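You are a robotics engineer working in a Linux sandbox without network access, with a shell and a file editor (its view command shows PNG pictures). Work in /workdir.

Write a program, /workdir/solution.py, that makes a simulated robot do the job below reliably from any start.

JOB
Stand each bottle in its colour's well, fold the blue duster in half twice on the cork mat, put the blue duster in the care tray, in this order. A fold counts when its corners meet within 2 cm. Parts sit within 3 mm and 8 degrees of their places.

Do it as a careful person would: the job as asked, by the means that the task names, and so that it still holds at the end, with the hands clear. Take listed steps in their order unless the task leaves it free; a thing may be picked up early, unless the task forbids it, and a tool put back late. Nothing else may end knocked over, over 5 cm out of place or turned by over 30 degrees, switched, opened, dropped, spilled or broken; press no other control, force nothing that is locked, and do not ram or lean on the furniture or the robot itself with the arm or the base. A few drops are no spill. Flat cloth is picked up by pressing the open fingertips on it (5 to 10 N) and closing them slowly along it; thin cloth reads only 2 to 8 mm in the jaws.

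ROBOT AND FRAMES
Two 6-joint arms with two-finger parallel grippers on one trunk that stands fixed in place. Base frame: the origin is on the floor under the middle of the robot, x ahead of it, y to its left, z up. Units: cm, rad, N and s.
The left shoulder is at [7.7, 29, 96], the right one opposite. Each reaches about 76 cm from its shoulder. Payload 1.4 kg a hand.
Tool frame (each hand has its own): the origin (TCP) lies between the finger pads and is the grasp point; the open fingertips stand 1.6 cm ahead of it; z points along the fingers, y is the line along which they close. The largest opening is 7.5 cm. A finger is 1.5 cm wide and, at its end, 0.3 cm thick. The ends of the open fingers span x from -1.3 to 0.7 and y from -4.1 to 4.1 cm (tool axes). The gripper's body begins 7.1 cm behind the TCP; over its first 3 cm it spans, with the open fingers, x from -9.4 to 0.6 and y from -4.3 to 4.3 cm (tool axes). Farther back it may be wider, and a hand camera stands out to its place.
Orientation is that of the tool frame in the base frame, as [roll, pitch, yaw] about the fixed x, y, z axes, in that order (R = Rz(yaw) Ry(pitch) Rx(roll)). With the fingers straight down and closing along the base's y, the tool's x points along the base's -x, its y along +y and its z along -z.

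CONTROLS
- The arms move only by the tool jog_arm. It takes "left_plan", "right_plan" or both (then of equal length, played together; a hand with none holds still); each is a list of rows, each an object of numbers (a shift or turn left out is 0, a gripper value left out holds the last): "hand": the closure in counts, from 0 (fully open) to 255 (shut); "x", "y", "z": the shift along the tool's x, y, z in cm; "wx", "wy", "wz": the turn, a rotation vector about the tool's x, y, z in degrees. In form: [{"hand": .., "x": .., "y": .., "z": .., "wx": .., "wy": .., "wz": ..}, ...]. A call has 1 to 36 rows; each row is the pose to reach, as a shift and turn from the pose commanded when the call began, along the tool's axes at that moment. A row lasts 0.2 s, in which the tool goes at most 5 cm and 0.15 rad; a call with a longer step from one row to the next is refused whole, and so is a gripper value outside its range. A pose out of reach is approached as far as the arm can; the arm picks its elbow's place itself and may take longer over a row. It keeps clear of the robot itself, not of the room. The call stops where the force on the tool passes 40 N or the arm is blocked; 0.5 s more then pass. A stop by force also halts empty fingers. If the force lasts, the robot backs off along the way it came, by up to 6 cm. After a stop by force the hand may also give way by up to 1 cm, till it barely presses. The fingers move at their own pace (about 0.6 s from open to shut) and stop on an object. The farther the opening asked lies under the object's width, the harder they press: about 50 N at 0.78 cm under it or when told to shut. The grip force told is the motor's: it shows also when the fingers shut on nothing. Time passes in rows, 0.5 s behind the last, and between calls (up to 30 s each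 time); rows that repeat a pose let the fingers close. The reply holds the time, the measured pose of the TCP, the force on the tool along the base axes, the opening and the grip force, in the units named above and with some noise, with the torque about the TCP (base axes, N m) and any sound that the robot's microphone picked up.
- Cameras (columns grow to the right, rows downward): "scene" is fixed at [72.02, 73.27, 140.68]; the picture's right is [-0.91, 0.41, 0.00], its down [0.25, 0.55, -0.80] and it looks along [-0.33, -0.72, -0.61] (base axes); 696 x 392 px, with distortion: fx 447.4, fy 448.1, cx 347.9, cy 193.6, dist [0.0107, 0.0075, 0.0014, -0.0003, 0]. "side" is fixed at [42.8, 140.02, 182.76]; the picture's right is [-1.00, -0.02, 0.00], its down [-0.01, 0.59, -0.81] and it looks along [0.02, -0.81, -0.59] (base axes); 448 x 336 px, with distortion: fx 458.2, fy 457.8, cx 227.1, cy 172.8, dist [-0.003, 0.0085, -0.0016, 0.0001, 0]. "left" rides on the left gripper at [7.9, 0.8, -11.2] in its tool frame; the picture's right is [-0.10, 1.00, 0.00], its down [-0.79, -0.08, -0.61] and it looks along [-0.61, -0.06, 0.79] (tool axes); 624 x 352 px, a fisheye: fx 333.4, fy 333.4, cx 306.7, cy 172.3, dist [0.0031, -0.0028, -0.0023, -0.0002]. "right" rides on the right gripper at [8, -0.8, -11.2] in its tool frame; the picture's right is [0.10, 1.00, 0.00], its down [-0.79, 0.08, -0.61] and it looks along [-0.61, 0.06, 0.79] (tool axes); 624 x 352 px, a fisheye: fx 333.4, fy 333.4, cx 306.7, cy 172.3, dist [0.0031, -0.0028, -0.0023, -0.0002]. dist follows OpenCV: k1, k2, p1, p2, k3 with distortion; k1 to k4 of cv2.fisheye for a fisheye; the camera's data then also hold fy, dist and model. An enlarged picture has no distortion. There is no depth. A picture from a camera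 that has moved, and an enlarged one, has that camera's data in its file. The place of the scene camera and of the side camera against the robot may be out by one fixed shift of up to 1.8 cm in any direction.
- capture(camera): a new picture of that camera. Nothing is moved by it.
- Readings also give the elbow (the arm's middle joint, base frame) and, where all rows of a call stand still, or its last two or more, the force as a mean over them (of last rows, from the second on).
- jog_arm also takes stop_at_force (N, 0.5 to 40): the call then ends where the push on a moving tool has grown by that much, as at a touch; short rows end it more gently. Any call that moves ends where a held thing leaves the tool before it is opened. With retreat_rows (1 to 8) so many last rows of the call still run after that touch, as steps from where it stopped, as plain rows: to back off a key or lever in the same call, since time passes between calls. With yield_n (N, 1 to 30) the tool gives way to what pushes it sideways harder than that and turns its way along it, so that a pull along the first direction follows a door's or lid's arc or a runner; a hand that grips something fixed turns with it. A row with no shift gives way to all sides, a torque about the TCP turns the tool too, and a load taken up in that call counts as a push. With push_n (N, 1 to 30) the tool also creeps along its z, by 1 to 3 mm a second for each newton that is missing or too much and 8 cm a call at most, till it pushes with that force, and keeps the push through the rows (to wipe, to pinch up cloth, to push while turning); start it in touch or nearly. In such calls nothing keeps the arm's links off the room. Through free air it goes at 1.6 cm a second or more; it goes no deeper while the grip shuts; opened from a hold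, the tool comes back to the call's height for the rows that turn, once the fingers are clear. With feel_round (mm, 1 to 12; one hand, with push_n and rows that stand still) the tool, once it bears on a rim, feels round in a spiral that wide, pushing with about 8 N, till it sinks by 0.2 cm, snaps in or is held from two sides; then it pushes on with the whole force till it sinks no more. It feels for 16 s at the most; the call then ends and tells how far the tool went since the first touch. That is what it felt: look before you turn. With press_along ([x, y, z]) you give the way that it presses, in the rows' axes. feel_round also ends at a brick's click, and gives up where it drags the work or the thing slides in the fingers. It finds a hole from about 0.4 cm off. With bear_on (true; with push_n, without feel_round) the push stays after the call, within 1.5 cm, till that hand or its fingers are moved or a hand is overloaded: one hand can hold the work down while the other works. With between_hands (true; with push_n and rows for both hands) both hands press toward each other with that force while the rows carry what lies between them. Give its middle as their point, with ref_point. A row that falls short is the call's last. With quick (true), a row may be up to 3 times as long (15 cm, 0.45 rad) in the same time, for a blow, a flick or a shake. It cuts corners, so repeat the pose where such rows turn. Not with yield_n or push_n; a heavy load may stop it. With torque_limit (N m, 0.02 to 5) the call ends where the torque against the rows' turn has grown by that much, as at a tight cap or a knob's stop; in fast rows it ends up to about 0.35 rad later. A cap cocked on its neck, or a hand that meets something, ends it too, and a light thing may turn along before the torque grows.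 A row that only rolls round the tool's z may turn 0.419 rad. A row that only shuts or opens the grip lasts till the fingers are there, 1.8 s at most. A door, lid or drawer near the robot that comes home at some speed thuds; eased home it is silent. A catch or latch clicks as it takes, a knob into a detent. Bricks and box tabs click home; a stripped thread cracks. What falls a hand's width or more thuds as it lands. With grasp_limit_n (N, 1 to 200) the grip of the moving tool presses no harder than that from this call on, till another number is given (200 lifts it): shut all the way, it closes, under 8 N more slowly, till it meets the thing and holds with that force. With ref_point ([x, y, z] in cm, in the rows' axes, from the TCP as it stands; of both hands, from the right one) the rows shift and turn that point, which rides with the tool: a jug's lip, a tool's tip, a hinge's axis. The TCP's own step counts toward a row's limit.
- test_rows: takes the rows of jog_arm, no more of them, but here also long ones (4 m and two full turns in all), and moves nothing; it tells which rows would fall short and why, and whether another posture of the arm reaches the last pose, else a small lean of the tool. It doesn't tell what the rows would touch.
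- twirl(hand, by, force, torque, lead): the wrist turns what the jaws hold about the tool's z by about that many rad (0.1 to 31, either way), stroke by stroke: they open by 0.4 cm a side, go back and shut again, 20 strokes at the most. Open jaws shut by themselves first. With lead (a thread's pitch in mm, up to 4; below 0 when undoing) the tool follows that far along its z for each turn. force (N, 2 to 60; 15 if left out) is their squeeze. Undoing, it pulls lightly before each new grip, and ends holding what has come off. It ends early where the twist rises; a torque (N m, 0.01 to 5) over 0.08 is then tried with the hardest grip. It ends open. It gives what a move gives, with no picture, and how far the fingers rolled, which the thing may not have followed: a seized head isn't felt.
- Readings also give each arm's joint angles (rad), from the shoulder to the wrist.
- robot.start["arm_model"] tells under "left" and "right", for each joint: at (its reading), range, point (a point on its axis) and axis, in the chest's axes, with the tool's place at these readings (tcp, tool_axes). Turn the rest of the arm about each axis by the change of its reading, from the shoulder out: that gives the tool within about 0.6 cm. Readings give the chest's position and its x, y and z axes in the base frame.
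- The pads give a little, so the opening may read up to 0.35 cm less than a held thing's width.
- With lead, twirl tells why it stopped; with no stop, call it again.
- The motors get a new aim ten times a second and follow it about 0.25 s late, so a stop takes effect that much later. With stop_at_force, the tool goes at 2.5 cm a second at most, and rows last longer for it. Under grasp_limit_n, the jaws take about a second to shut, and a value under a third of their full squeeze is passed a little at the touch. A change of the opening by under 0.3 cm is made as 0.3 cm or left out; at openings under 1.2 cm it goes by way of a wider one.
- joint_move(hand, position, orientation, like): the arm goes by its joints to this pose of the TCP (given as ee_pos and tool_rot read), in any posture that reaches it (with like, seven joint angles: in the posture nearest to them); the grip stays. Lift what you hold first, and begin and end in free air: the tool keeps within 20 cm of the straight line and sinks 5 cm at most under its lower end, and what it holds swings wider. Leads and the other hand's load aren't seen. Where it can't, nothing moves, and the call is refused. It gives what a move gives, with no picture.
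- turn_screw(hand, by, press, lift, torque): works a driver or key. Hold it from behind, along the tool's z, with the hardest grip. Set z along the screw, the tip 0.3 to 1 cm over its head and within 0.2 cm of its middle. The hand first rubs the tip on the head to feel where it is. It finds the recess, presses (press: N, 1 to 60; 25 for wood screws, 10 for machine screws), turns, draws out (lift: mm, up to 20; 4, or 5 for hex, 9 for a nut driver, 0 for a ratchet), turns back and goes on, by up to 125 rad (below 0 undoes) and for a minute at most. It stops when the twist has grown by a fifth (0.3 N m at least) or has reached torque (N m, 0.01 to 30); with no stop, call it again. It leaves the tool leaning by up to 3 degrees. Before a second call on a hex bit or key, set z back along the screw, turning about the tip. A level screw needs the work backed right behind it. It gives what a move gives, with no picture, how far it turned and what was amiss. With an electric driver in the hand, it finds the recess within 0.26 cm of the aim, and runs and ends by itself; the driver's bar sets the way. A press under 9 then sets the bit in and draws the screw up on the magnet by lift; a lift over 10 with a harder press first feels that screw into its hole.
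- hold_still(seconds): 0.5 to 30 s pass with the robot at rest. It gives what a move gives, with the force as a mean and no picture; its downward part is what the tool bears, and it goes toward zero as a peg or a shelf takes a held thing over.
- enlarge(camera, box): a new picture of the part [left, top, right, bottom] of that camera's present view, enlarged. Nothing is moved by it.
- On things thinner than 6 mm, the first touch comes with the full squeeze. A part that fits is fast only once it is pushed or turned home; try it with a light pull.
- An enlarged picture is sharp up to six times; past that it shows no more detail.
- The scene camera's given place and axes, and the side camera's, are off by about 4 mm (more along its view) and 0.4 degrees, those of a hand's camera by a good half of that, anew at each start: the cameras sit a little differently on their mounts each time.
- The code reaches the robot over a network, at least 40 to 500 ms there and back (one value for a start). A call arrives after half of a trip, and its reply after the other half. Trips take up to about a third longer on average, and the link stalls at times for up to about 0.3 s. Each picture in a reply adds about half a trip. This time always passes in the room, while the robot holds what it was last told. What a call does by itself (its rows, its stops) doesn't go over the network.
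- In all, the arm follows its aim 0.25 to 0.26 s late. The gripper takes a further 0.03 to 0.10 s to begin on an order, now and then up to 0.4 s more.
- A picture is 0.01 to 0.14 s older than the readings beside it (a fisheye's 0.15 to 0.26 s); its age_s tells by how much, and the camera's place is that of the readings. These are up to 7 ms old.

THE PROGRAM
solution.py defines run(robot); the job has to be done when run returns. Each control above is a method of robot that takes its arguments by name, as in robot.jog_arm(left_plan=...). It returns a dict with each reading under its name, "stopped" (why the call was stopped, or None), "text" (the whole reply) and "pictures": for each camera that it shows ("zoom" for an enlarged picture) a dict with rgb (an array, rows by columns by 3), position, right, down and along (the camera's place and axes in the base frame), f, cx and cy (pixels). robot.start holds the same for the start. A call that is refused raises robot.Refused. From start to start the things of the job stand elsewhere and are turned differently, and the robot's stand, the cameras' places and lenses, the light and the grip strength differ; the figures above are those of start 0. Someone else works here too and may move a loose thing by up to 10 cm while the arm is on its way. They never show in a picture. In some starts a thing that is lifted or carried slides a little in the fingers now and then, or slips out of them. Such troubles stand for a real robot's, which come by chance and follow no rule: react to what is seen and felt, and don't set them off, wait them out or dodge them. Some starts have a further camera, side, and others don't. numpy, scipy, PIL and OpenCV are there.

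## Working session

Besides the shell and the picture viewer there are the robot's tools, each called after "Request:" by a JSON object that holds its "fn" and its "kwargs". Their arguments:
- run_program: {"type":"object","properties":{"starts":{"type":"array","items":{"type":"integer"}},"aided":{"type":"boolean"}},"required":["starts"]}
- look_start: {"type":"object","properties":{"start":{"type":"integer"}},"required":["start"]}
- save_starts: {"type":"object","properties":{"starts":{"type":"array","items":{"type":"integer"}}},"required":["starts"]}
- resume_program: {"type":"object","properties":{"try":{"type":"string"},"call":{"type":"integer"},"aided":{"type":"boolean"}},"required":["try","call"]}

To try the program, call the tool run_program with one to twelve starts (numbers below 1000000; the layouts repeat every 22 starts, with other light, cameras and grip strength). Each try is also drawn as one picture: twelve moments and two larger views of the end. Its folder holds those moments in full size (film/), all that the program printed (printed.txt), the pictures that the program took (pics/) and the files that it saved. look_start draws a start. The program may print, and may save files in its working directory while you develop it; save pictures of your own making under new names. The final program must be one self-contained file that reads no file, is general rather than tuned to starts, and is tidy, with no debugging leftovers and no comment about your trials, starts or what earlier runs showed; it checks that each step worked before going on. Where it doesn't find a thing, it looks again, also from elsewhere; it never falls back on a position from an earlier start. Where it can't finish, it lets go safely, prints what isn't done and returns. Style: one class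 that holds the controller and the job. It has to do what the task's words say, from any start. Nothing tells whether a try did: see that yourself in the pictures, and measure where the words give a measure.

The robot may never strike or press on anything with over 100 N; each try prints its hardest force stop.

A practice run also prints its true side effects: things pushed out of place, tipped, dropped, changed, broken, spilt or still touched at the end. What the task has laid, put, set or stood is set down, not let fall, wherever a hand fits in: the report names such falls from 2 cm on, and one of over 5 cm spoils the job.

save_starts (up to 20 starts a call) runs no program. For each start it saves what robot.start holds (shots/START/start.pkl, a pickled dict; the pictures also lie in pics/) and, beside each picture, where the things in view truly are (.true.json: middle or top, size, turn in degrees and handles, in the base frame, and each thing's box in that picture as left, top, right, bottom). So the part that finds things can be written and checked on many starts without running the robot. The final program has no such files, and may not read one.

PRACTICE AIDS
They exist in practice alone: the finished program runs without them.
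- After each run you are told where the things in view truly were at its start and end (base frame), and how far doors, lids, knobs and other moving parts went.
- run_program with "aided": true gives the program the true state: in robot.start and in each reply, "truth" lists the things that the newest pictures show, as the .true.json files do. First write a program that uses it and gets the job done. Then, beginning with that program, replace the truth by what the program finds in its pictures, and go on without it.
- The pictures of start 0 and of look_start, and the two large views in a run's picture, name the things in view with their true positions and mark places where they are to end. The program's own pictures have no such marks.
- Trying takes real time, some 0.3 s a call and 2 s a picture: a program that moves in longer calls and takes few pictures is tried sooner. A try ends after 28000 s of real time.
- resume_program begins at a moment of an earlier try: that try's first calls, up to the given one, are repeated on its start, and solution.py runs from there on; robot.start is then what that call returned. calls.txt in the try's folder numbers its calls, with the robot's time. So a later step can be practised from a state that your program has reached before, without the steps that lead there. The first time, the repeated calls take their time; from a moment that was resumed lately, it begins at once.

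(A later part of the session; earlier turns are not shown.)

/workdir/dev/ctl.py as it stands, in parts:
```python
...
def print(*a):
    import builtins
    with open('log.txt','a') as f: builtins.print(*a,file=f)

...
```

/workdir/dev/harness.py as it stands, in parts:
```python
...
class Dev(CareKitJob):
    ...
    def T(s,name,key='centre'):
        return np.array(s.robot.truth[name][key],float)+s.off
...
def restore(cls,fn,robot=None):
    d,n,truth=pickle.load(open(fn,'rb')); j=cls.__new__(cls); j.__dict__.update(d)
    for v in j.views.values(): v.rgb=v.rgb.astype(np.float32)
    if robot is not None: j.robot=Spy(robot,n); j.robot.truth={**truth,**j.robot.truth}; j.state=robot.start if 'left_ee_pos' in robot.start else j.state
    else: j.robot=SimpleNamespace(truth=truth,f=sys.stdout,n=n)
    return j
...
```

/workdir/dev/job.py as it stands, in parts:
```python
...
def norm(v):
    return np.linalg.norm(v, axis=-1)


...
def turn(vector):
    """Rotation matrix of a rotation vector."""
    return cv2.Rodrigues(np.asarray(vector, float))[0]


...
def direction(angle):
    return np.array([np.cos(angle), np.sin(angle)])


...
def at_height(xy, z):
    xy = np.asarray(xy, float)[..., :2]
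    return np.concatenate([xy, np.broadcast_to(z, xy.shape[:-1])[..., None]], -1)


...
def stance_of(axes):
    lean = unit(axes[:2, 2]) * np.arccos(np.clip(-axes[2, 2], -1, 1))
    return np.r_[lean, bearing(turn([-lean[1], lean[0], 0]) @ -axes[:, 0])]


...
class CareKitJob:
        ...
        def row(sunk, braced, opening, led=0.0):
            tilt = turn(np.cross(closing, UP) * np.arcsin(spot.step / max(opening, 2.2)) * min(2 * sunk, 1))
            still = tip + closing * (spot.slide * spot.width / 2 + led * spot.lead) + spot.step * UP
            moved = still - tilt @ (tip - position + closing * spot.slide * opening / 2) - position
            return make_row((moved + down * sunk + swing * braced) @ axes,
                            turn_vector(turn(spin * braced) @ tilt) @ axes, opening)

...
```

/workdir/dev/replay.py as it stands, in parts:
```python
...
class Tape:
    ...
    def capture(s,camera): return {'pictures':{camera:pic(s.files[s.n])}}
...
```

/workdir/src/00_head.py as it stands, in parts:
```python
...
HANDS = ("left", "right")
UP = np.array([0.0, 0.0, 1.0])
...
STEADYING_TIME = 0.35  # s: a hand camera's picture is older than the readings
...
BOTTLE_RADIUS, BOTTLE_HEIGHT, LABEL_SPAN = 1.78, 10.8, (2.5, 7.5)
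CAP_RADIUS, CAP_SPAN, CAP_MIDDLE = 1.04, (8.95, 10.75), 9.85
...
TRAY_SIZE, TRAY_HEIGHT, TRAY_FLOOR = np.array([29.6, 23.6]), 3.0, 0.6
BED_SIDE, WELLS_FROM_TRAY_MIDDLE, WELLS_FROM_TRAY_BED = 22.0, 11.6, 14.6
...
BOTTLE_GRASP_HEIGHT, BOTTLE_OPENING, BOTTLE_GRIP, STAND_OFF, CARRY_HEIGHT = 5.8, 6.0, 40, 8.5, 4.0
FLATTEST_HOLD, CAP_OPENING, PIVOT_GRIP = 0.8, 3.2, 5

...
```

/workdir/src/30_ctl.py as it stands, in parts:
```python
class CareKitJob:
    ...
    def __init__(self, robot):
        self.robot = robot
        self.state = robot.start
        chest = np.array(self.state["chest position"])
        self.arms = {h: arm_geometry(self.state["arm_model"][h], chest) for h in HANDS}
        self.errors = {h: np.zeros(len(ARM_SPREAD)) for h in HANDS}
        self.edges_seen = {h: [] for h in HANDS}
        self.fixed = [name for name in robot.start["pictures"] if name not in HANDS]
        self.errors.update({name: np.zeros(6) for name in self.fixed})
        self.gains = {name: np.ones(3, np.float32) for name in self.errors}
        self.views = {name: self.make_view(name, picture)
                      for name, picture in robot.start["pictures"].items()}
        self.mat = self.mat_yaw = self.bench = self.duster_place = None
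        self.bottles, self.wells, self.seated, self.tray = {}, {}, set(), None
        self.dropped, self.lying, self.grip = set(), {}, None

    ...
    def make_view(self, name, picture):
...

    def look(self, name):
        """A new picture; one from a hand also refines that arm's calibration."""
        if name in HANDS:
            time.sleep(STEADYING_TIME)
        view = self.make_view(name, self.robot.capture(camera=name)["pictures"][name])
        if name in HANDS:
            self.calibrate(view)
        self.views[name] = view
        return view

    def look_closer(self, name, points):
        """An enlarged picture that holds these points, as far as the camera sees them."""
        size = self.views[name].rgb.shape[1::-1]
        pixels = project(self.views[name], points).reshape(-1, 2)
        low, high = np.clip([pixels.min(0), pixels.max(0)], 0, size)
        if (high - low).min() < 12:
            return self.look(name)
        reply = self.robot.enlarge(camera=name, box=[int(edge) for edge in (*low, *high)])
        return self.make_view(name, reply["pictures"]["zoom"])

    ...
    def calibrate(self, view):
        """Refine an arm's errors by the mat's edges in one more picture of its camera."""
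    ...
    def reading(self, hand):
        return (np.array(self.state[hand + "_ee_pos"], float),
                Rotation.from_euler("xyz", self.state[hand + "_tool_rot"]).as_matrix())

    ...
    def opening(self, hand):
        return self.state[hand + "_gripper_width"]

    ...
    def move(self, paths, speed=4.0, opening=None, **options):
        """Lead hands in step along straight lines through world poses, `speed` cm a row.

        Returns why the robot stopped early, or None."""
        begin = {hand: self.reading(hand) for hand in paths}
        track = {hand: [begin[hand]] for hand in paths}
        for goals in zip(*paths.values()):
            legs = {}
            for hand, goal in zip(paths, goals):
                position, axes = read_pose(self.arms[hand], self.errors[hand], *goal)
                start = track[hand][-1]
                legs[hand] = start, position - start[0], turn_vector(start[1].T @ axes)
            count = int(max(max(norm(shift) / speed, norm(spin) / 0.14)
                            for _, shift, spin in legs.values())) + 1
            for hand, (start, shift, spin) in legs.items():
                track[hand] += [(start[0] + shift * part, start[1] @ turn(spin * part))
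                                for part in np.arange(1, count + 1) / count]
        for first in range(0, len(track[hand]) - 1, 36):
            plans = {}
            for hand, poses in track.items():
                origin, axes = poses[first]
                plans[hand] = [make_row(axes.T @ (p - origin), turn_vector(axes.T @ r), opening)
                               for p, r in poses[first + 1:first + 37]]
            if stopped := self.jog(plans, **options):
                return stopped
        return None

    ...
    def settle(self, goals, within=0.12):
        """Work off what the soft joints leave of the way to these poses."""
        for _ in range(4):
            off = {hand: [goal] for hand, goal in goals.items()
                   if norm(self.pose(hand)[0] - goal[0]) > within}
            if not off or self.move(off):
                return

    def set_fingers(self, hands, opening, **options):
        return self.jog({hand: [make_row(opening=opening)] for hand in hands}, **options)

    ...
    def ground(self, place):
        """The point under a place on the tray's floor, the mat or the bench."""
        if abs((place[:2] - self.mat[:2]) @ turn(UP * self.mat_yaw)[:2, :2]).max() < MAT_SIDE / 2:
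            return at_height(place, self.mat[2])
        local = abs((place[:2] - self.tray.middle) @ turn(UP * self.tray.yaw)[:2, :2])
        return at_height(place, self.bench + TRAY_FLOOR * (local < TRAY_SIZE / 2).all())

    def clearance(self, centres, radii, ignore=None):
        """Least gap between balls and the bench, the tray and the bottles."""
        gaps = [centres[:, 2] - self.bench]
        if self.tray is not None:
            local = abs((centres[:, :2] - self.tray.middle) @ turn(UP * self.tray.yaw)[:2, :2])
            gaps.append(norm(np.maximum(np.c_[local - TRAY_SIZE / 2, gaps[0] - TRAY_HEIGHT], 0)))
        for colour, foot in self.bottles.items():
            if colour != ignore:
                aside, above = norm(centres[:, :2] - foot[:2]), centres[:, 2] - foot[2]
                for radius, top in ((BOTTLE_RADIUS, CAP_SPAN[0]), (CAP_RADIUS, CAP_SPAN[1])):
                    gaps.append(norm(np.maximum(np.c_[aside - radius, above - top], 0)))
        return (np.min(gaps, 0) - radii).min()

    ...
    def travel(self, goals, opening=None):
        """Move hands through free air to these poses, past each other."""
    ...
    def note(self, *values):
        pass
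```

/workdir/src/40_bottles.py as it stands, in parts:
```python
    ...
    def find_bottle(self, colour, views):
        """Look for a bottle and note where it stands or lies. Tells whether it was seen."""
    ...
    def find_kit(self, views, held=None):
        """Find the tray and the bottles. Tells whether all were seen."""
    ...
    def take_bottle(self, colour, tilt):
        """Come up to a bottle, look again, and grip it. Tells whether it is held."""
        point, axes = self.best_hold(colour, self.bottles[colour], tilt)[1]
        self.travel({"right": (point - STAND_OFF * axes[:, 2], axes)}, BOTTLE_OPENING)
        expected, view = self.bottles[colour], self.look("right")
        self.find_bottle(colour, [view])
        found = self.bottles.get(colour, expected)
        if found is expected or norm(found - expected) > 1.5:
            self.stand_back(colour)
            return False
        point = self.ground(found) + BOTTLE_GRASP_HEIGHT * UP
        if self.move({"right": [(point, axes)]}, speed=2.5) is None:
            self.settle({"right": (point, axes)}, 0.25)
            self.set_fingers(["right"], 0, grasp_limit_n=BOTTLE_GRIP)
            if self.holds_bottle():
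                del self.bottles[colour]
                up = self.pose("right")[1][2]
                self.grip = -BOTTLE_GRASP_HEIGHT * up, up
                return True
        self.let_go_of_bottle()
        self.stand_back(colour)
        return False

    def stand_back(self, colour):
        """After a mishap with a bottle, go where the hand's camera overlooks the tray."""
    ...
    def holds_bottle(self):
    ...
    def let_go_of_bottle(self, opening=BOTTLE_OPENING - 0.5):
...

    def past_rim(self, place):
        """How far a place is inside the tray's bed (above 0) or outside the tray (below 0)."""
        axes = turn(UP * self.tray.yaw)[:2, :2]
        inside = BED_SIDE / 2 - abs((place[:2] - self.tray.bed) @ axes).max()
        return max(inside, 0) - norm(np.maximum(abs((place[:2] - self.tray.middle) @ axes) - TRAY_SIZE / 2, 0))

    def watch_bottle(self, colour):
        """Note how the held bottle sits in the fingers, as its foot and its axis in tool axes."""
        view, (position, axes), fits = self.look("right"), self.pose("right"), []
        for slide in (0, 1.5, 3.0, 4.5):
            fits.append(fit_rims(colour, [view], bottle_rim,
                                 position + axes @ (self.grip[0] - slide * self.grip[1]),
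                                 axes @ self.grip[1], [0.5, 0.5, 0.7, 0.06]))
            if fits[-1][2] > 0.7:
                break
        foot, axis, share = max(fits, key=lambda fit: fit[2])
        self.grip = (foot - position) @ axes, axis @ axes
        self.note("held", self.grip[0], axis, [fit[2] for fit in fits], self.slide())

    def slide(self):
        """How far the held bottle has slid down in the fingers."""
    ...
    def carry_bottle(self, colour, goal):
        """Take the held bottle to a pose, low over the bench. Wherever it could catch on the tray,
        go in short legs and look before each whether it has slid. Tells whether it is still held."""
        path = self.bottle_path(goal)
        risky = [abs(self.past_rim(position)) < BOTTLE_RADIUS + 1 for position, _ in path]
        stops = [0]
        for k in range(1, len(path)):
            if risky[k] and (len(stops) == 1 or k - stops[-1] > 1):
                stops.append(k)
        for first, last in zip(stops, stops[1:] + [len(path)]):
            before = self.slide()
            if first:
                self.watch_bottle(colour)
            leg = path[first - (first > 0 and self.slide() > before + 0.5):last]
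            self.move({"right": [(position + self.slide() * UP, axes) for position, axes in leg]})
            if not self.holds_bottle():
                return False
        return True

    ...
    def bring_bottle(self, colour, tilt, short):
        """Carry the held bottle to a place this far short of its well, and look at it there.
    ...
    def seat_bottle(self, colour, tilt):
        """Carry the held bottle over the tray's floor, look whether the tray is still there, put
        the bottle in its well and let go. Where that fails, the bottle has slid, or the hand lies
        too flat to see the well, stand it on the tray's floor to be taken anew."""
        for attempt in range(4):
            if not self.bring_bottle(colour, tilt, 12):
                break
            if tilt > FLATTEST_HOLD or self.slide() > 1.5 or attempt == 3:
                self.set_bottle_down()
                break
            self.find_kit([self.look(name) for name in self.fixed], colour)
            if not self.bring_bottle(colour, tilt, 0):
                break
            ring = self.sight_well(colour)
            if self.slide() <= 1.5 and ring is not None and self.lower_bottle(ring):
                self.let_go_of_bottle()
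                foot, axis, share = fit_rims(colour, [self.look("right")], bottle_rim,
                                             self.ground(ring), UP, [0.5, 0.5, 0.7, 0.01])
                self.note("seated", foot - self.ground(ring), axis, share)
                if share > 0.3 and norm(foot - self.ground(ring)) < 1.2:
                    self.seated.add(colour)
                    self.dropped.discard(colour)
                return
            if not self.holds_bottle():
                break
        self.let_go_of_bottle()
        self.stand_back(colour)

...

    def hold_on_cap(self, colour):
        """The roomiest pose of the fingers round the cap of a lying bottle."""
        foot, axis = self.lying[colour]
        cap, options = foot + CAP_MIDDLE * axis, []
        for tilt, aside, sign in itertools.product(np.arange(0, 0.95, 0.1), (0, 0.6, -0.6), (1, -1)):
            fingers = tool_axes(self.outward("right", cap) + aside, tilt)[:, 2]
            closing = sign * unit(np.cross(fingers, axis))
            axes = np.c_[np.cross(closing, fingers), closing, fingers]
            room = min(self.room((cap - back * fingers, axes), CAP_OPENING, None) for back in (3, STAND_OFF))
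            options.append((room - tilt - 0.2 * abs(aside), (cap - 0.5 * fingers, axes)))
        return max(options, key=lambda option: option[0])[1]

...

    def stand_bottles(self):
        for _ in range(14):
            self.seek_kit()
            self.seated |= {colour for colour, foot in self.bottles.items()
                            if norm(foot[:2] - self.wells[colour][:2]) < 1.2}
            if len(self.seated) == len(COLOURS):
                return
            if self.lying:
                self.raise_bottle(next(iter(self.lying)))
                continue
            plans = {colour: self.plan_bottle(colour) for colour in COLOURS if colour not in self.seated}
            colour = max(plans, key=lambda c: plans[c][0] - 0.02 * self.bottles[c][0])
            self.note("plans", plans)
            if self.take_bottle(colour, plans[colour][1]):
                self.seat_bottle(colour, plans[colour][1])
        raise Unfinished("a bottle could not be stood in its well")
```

```bash
cd /workdir; python3 - <<'EOF'
import re
def sub(fn,a,b):
    s=open(fn).read(); assert s.count(a)==1,(fn,a,s.count(a)); open(fn,'w').write(s.replace(a,b))
def between(fn,a,b,new):
    s=open(fn).read(); i=s.index(a); j=s.index(b,i); open(fn,'w').write(s[:i]+new+s[j:])
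C='src/30_ctl.py'; B='src/40_bottles.py'; H='src/00_head.py'
sub(C,'''        self.mat = self.mat_yaw''','''        self.mounts = {h: (self.views[h].given[0] - self.reading(h)[0]) @ self.reading(h)[1] for h in HANDS}
        self.mat = self.mat_yaw''')
between(C,'    def look(self, name):','    def look_closer','''    def look(self, name):
        """A new picture. One from a hand is taken once the arm has stopped swinging, and also
        refines that arm's calibration."""
        for _ in range(5):
            time.sleep(STEADYING_TIME * (name in HANDS))
            view = self.make_view(name, self.robot.capture(camera=name)["pictures"][name])
            if name not in HANDS:
                break
            if norm(view.tool[0] + view.tool[1] @ self.mounts[name] - view.given[0]) < 0.15:
                self.calibrate(view)
                break
            self.state = self.robot.hold_still(seconds=0.7)
        self.views[name] = view
        return view

''')
sub(C,'''        """Lead hands in step along straight lines through world poses, `speed` cm a row.

''','''        """Lead hands in step along straight lines through world poses, `speed` cm a row; they
        start and stop at half of that, to swing less.

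''')
sub(C,'''        for goals in zip(*paths.values()):
            legs = {}''','''        stops = list(zip(*paths.values()))
        for goals in stops:
            legs = {}''')
sub(C,'''            for hand, (start, shift, spin) in legs.items():
                track[hand] += [(start[0] + shift * part, start[1] @ turn(spin * part))
                                for part in np.arange(1, count + 1) / count]
''','''            parts = np.unique([*range(1, count + 1), *[0.5] * (goals is stops[0]),
                               *[count - 0.5] * (goals is stops[-1])]) / count
            for hand, (start, shift, spin) in legs.items():
                track[hand] += [(start[0] + shift * part, start[1] @ turn(spin * part)) for part in parts]
''')
between(C,'    def clearance(self','        for colour, foot in self.bottles','''    def past_rim(self, places):
        """How far places are inside the tray's bed (above 0) or outside the tray (below 0)."""
        axes = turn(UP * self.tray.yaw)[:2, :2]
        inside = BED_SIDE / 2 - abs((places[..., :2] - self.tray.bed) @ axes).max(-1)
        outside = abs((places[..., :2] - self.tray.middle) @ axes) - TRAY_SIZE / 2
        return np.maximum(inside, 0) - norm(np.maximum(outside, 0))

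    def clearance(self, centres, radii, ignore=None):
        """Least gap between balls and the bench, the tray and the bottles."""
        gaps = [centres[:, 2] - self.bench]
        if self.tray is not None:
            past = self.past_rim(centres)
            gaps += [np.hypot(past, np.maximum(gaps[0] - TRAY_HEIGHT, 0)), gaps[0] - TRAY_FLOOR * (past > 0)]
''')
between(B,'    def past_rim(self','    def watch_bottle','')
sub(B,'''        self.grip = (foot - position) @ axes, axis @ axes
''','''        if share > 0.55:
            self.grip = (foot - position) @ axes, axis @ axes
''')
sub(B,'''        go in short legs and look before each whether it has slid. Tells whether it is still held."""''','''        go in short legs and look before each whether it has slid; if it has slid far, stop where
        it can be stood. Tells whether it got there."""''')
sub(B,'''                self.watch_bottle(colour)
            leg =''','''                self.watch_bottle(colour)
                if self.slide() > LONGEST_SLIDE and not risky[first - 1]:
                    return False
            leg =''')
sub(B,"        Tells whether it is still held.\"\"\"\n        floor","        Tells whether it got there.\"\"\"\n        floor")
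between(B,'        for attempt in range(4):\n            if not self.bring','            self.find_kit([self.look(name) for name in self.fixed], colour)','''        for attempt in range(4):
            if (not self.bring_bottle(colour, tilt, 12) or tilt > FLATTEST_HOLD
                    or self.slide() > LONGEST_SLIDE or attempt == 3):
                break
''')
sub(B,"self.slide() <= 1.5 and","self.slide() <= LONGEST_SLIDE and")
sub(B,'''                break
        self.let_go_of_bottle()
        self.stand_back(colour)

    def set_bottle_down''','''                break
        if self.holds_bottle():
            self.set_bottle_down()
        self.let_go_of_bottle()
        self.stand_back(colour)

    def set_bottle_down''')
between(B,'    def hold_on_cap','    def stand_bottles','''    def holds_on_fallen(self, colour):
        """Ways to grip a lying bottle by its body or its cap: their merits, the poses, and the
        widths that the fingers meet."""
        foot, axis = self.lying[colour]
        side = np.cross(UP, axis)
        for (height, radius), along, aside, sense in itertools.product(
                ((7.0, BOTTLE_RADIUS), (CAP_MIDDLE, CAP_RADIUS)), (0.7, 0.4, 0, -0.4, -0.8),
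                (0, 0.3, -0.3, 0.6, -0.6), (1, -1)):
            axes = turn(axis * aside) @ turn(side * along) @ np.c_[-sense * axis, sense * side, -UP]
            point = foot + height * axis - 0.7 * axes[:, 2]
            if radius == BOTTLE_RADIUS or along < 0.5:
                room = min(self.room((point - back * axes[:, 2], axes), 2 * radius + 1, None)
                           for back in (0, STAND_OFF))
                yield min(room, 0.6) - 0.3 * abs(aside) + 0.2 * radius, (point, axes), 2 * radius

    def plan_raising(self, colour):
        """The best hold on a lying bottle, its width, and the pose that then stands it on the
        tray's floor. Where none does, that pose lays it across the floor for a better hold."""
        foot, axis = self.lying[colour]
        ahead, options = at_height(direction(self.tray.yaw), 0), []
        frame, left = np.c_[axis, np.cross(UP, axis), UP], np.cross(UP, ahead)
        floors = [self.ground(self.tray.bed) + x * ahead + y * left for x, y in ((0, 0), (-2, 6), (-2, -6))]
        ends = [(0, floor, turn(UP * spin) @ np.c_[UP, left, -ahead])
                for floor in floors for spin in np.arange(0, 2 * np.pi, 0.35)]
        ends += [(-0.8, floor - 5.4 * way + BOTTLE_RADIUS * UP, np.c_[way, np.cross(UP, way), UP])
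                 for floor in floors[:1] for way in (left, -left)]
        for merit, (point, axes), width in sorted(self.holds_on_fallen(colour), key=lambda hold: -hold[0]):
            for bonus, end, turned in ends:
                if options and merit + bonus <= max(option[0] for option in options):
                    continue
                goal = end + turned @ frame.T @ (point - foot), turned @ frame.T @ axes
                room = min(self.room((place, goal[1]), width + 1, None) for place in (
                    goal[0], goal[0] + SWING_HEIGHT * UP, goal[0] - STAND_OFF * goal[1][:, 2]))
                options.append((merit + bonus + min(room - 0.4, 0), (point, axes), width, goal))
        return max(options, key=lambda option: option[0])

    def raise_bottle(self, colour):
        """Take a fallen bottle, turn it in the air and set it down in the tray."""
        merit, (point, axes), width, goal = self.plan_raising(colour)
        self.note("raising", merit, point, stance_of(axes), width, goal[0], stance_of(goal[1]))
        self.travel({"right": (point - STAND_OFF * axes[:, 2], axes)}, BOTTLE_OPENING)
        foot, axis = self.lying[colour]
        if self.find_bottle(colour, [self.look("right")]) and colour in self.lying:
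            (seen_foot, seen_axis), height = self.lying[colour], (point - foot) @ axis
            shift = seen_foot - foot + height * (seen_axis - axis)
            if norm(shift) < 2 and seen_axis @ axis > 0.95:
                point, axes = point + shift * [1, 1, 0], turn(np.cross(axis, seen_axis)) @ axes
                for back in (3.0, 0.0):
                    self.move({"right": [(point - back * axes[:, 2], axes)]}, 2.0, width + 1)
                    self.settle({"right": (point - back * axes[:, 2], axes)}, 0.25)
                self.set_fingers(["right"], 0, grasp_limit_n=BOTTLE_GRIP)
                if abs(self.opening("right") - width) < 0.6 and not self.shift("right", SWING_HEIGHT * UP):
                    if not self.travel({"right": (goal[0] + SWING_HEIGHT * UP, goal[1])}):
                        for height, speed in ((1.5, 3.0), (-0.2, 0.8)):
                            self.move({"right": [(goal[0] + height * UP, goal[1])]}, speed)
                self.let_go_of_bottle(width + 1.5)
        self.stand_back(colour)

''')
sub(H,"FLATTEST_HOLD, CAP_OPENING, PIVOT_GRIP = 0.8, 3.2, 5","FLATTEST_HOLD, LONGEST_SLIDE, SWING_HEIGHT = 0.8, 1.5, 13.0")
EOF
sh dev/build.sh; cd dev; cat > /tmp/r2.py <<'EOF'
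import sys; sys.path.insert(0,'/workdir/dev')
from harness import *
j=restore(Dev,'/workdir/runs/053_start11/ck154.pkl'); base=dict(mat=j.mat.copy(),bed=j.tray.bed.copy(),mid=j.tray.middle.copy(),b={k:v.copy() for k,v in j.bottles.items()})
rng=np.random.default_rng(0)
for mat in((43,12.5),(53,12.5),(58,22.5),(58,7.5),(43,22.5)):
    d=np.array(mat)-base['mat'][:2]; j.mat=base['mat']+np.r_[d,0]; j.tray.bed=base['bed']+d; j.tray.middle=base['mid']+d; j.bottles={k:v+np.r_[d,0] for k,v in base['b'].items() if k!='yellow'}
    print(mat)
    for c,a in [((0,0),np.pi/2),((0,0),-np.pi/2),((0,0),0),((0,0),np.pi),((5.5,0),np.pi),((5.5,0),0),((9.2,0),1.57),((0,9.2),0),((-9.2,0),1.57),((5,16),.5),((10,22),2.5),((15,18),-2),((-5,20),3)]:
        axis=at_height(direction(a),0); centre=j.ground(j.tray.bed+c)+BOTTLE_RADIUS*UP; j.lying={'yellow':(centre-5.4*axis,axis)}; t=time.time()
        m,(p,ax),w,g=j.plan_raising('yellow'); up=(g[1]@ax.T@axis)[2]
        print('  ',c,round(a,1),'merit %.2f'%m,'w',w,'up',round(up),np.degrees(stance_of(ax)).round(),np.degrees(stance_of(g[1])).round(),g[0][:2]-j.tray.bed,'%.1fs'%(time.time()-t))
EOF
python3 /tmp/r2.py
```

```text
(43, 12.5)
   (0, 0) 1.6 merit 0.96 w 3.56 up 1 [ -0. -23.  90.] [ 37. -56. -57.] [-2.09 -5.54] 0.2s
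   (0, 0) -1.6 merit 0.96 w 3.56 up 1 [ -0.  23. -90.] [ 37. -56. -57.] [-2.09 -5.54] 0.2s
   (0, 0) 0 merit 0.96 w 3.56 up 1 [-23.   0.   0.] [ 37. -56. -57.] [-2.09 -5.54] 0.2s
   (0, 0) 3.1 merit 0.40 w 3.56 up 1 [23. -0. -0.] [ -8. -67.  83.] [-1.66 -5.44] 1.3s
   (5.5, 0) 3.1 merit 0.81 w 2.08 up 1 [23. -0. -0.] [  49.   45. -137.] [-0.47 -0.44] 0.3s
   (5.5, 0) 0 merit 0.16 w 3.56 up 0 [0. 0. 0.] [ 0.  0. 92.] [-0.07  1.6 ] 1.1s
   (9.2, 0) 1.6 merit -0.45 w 2.08 up 1 [ 32. -24. -97.] [  45.   50. -132.] [-0.43 -0.48] 1.4s
   (0, 9.2) 0 merit -1.03 w 2.08 up 0 [23.  0.  0.] [-1. 23. 92.] [-0.18  4.17] 1.9s
   (-9.2, 0) 1.6 merit -0.17 w 2.08 up 1 [-32. -24. -83.] [  37.   56. -123.] [-0.35 -0.54] 0.4s
   (5, 16) 0.5 merit 0.16 w 3.56 up 0 [ 0.  0. 29.] [ 0.  0. 92.] [-0.07  1.6 ] 1.3s
   (10, 22) 2.5 merit 0.96 w 3.56 up 1 [ 32. -24. 143.] [23. 44. 63.] [-0.25 -0.48] 0.1s
   (15, 18) -2 merit 0.47 w 3.56 up 1 [30. 31. 72.] [  38.   32. -140.] [-0.41 -0.34] 0.3s
   (-5, 20) 3 merit 0.96 w 3.56 up 1 [ 40.  -6. 172.] [23. 44. 63.] [-0.25 -0.48] 0.1s
(53, 12.5)
   (0, 0) 1.6 merit 0.96 w 3.56 up 1 [ -0. -23.  90.] [62. 26. 23.] [-0.6  -0.25] 0.1s
   (0, 0) -1.6 merit 0.96 w 3.56 up 1 [ -0.  23. -90.] [62. 26. 23.] [-0.6  -0.25] 0.1s
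   (0, 0) 0 merit 0.16 w 3.56 up 0 [0. 0. 0.] [ 0.  0. 92.] [-0.07  1.6 ] 1.6s
   (0, 0) 3.1 merit 0.96 w 3.56 up 1 [40. -0. -0.] [  23.   44. -117.] [-0.25 -0.48] 0.1s
   (5.5, 0) 3.1 merit 0.96 w 3.56 up 1 [40. -0. -0.] [  23.   44. -117.] [-0.25 -0.48] 0.1s
   (5.5, 0) 0 merit 0.16 w 3.56 up 0 [0. 0. 0.] [ 0.  0. 92.] [-0.07  1.6 ] 1.1s
   (9.2, 0) 1.6 merit -0.30 w 3.56 up 1 [ 32. -24.  83.] [ 57. -35. -32.] [-2.8   6.25] 0.1s
   (0, 9.2) 0 merit -1.03 w 2.08 up 0 [23.  0.  0.] [-1. 23. 92.] [-0.18  4.17] 2.3s
   (-9.2, 0) 1.6 merit -0.23 w 2.08 up 1 [ -0. -23. -90.] [  31.   60. -117.] [-0.3  -0.57] 0.3s
   (5, 16) 0.5 merit 0.16 w 3.56 up 0 [20. 11. 29.] [-1. 23. 92.] [-0.06  1.33] 0.9s
   (10, 22) 2.5 merit 0.96 w 3.56 up 1 [ 32. -24. 143.] [50.  2.  2.] [-0.53 -0.02] 0.1s
   (15, 18) -2 merit 0.47 w 3.56 up 1 [30. 31. 72.] [  25.   43. -120.] [-0.27 -0.46] 0.2s
   (-5, 20) 3 merit 0.81 w 2.08 up 1 [23. -3. -8.] [  31.   60. -117.] [-0.3  -0.57] 0.3s
(58, 22.5)
   (0, 0) 1.6 merit 0.63 w 3.56 up 1 [ -0. -23.  90.] [67.  3.  2.] [-0.64 -0.03] 0.9s
   (0, 0) -1.6 merit 0.96 w 3.56 up 1 [-0. 40. 90.] [  6.  49. -97.] [-0.07 -0.53] 0.1s
   (0, 0) 0 merit 0.16 w 3.56 up 0 [0. 0. 0.] [ 0.  0. 92.] [-0.07  1.6 ] 1.3s
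   (0, 0) 3.1 merit 0.96 w 3.56 up 1 [40. -0. -0.] [  6.  49. -97.] [-0.07 -0.53] 0.1s
   (5.5, 0) 3.1 merit 0.96 w 3.56 up 1 [40. -0. -0.] [  6.  49. -97.] [-0.07 -0.53] 0.1s
   (5.5, 0) 0 merit 0.16 w 3.56 up 0 [23.  0.  0.] [-1. 23. 92.] [-0.06  1.33] 1.0s
   (9.2, 0) 1.6 merit -0.30 w 3.56 up 1 [ 32. -24.  83.] [ 66. -14. -12.] [-0.63  0.13] 0.2s
   (0, 9.2) 0 merit -1.03 w 2.08 up 0 [23.  0.  0.] [-1. 23. 92.] [-0.18  4.17] 1.9s
   (-9.2, 0) 1.6 merit -0.25 w 2.08 up 1 [ -0. -23.  90.] [67.  3.  2.] [-0.64 -0.03] 0.4s
   (5, 16) 0.5 merit 0.16 w 3.56 up 0 [20. 11. 29.] [-1. 23. 92.] [-0.06  1.33] 0.5s
   (10, 22) 2.5 merit 0.51 w 2.08 up 1 [ 28.  -1. 140.] [ 65. -17. -15.] [-0.62  0.16] 0.1s
   (15, 18) -2 merit 0.47 w 3.56 up 1 [30. 31. 72.] [   9.   49. -100.] [-0.09 -0.53] 0.1s
   (-5, 20) 3 merit 0.96 w 3.56 up 1 [40. -6. -8.] [  6.  49. -97.] [-0.07 -0.53] 0.1s
(58, 7.5)
   (0, 0) 1.6 merit 0.96 w 3.56 up 1 [ -0. -40. -90.] [  23.   44. -117.] [-0.25 -0.48] 0.1s
   (0, 0) -1.6 merit 0.96 w 3.56 up 1 [ -0.  23. -90.] [67.  3.  2.] [-0.64 -0.03] 0.1s
   (0, 0) 0 merit 0.16 w 3.56 up 0 [0. 0. 0.] [ 0.  0. 92.] [-0.07  1.6 ] 1.3s
   (0, 0) 3.1 merit 0.96 w 3.56 up 1 [40. -0. -0.] [  23.   44. -117.] [-0.25 -0.48] 0.1s
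   (5.5, 0) 3.1 merit 0.96 w 3.56 up 1 [40. -0. -0.] [  23.   44. -117.] [-0.25 -0.48] 0.1s
   (5.5, 0) 0 merit 0.16 w 3.56 up 0 [23.  0.  0.] [-1. 23. 92.] [-0.06  1.33] 1.0s
   (9.2, 0) 1.6 merit -0.27 w 3.56 up 1 [  28.  -42. -103.] [  33.   37. -132.] [-0.36 -0.4 ] 0.1s
   (0, 9.2) 0 merit -1.03 w 2.08 up 0 [23.  0.  0.] [-1. 23. 92.] [-0.18  4.17] 1.9s
   (-9.2, 0) 1.6 merit -0.23 w 2.08 up 1 [ -0. -23. -90.] [  31.   60. -117.] [-0.3  -0.57] 0.4s
   (5, 16) 0.5 merit 0.16 w 3.56 up 0 [20. 11. 29.] [-1. 23. 92.] [-0.06  1.33] 0.8s
   (10, 22) 2.5 merit 0.96 w 3.56 up 1 [ 32. -24. -37.] [  23.   44. -117.] [-0.25 -0.48] 0.1s
   (15, 18) -2 merit 0.47 w 3.56 up 1 [30. 31. 72.] [  25.   43. -120.] [-0.27 -0.46] 0.1s
   (-5, 20) 3 merit 0.96 w 3.56 up 1 [40. -6. -8.] [  23.   44. -117.] [-0.25 -0.48] 0.1s
(43, 22.5)
   (0, 0) 1.6 merit 0.96 w 3.56 up 1 [ -0. -23.  90.] [31. 60. 63.] [-2.55  5.34] 0.1s
   (0, 0) -1.6 merit 0.96 w 3.56 up 1 [-0. 40. 90.] [  23.   44. -117.] [-0.25 -0.48] 0.1s
   (0, 0) 0 merit 0.59 w 3.56 up 1 [-23.   0.   0.] [31. 60. 63.] [-2.55  5.34] 0.5s
   (0, 0) 3.1 merit 0.96 w 3.56 up 1 [23. -0. -0.] [  9.  67. -97.] [-1.82 -6.72] 0.1s
   (5.5, 0) 3.1 merit 0.96 w 3.56 up 1 [23. -0. -0.] [  9.  67. -97.] [-1.82 -6.72] 0.2s
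   (5.5, 0) 0 merit 0.16 w 3.56 up 0 [0. 0. 0.] [ 0.  0. 92.] [-0.07  1.6 ] 1.1s
   (9.2, 0) 1.6 merit -0.30 w 3.56 up 1 [ 32. -24.  83.] [25. 62. 68.] [-0.24 -0.6 ] 0.2s
   (0, 9.2) 0 merit -1.03 w 2.08 up 0 [23.  0.  0.] [-1. 23. 92.] [-0.18  4.17] 1.8s
   (-9.2, 0) 1.6 merit -0.25 w 2.08 up 1 [ -0. -23.  90.] [31. 60. 63.] [-0.3  -0.57] 0.8s
   (5, 16) 0.5 merit 0.16 w 3.56 up 0 [ 0.  0. 29.] [ 0.  0. 92.] [-0.07  1.6 ] 1.2s
   (10, 22) 2.5 merit 0.96 w 3.56 up 1 [ 32. -24. 143.] [23. 44. 63.] [-0.25 -0.48] 0.1s
   (15, 18) -2 merit 0.96 w 3.56 up 1 [10. 21. 65.] [  9.  67. -97.] [-1.82 -6.72] 0.2s
   (-5, 20) 3 merit 0.96 w 3.56 up 1 [ 40.  -6. 172.] [23. 44. 63.] [-0.25 -0.48] 0.1s
```

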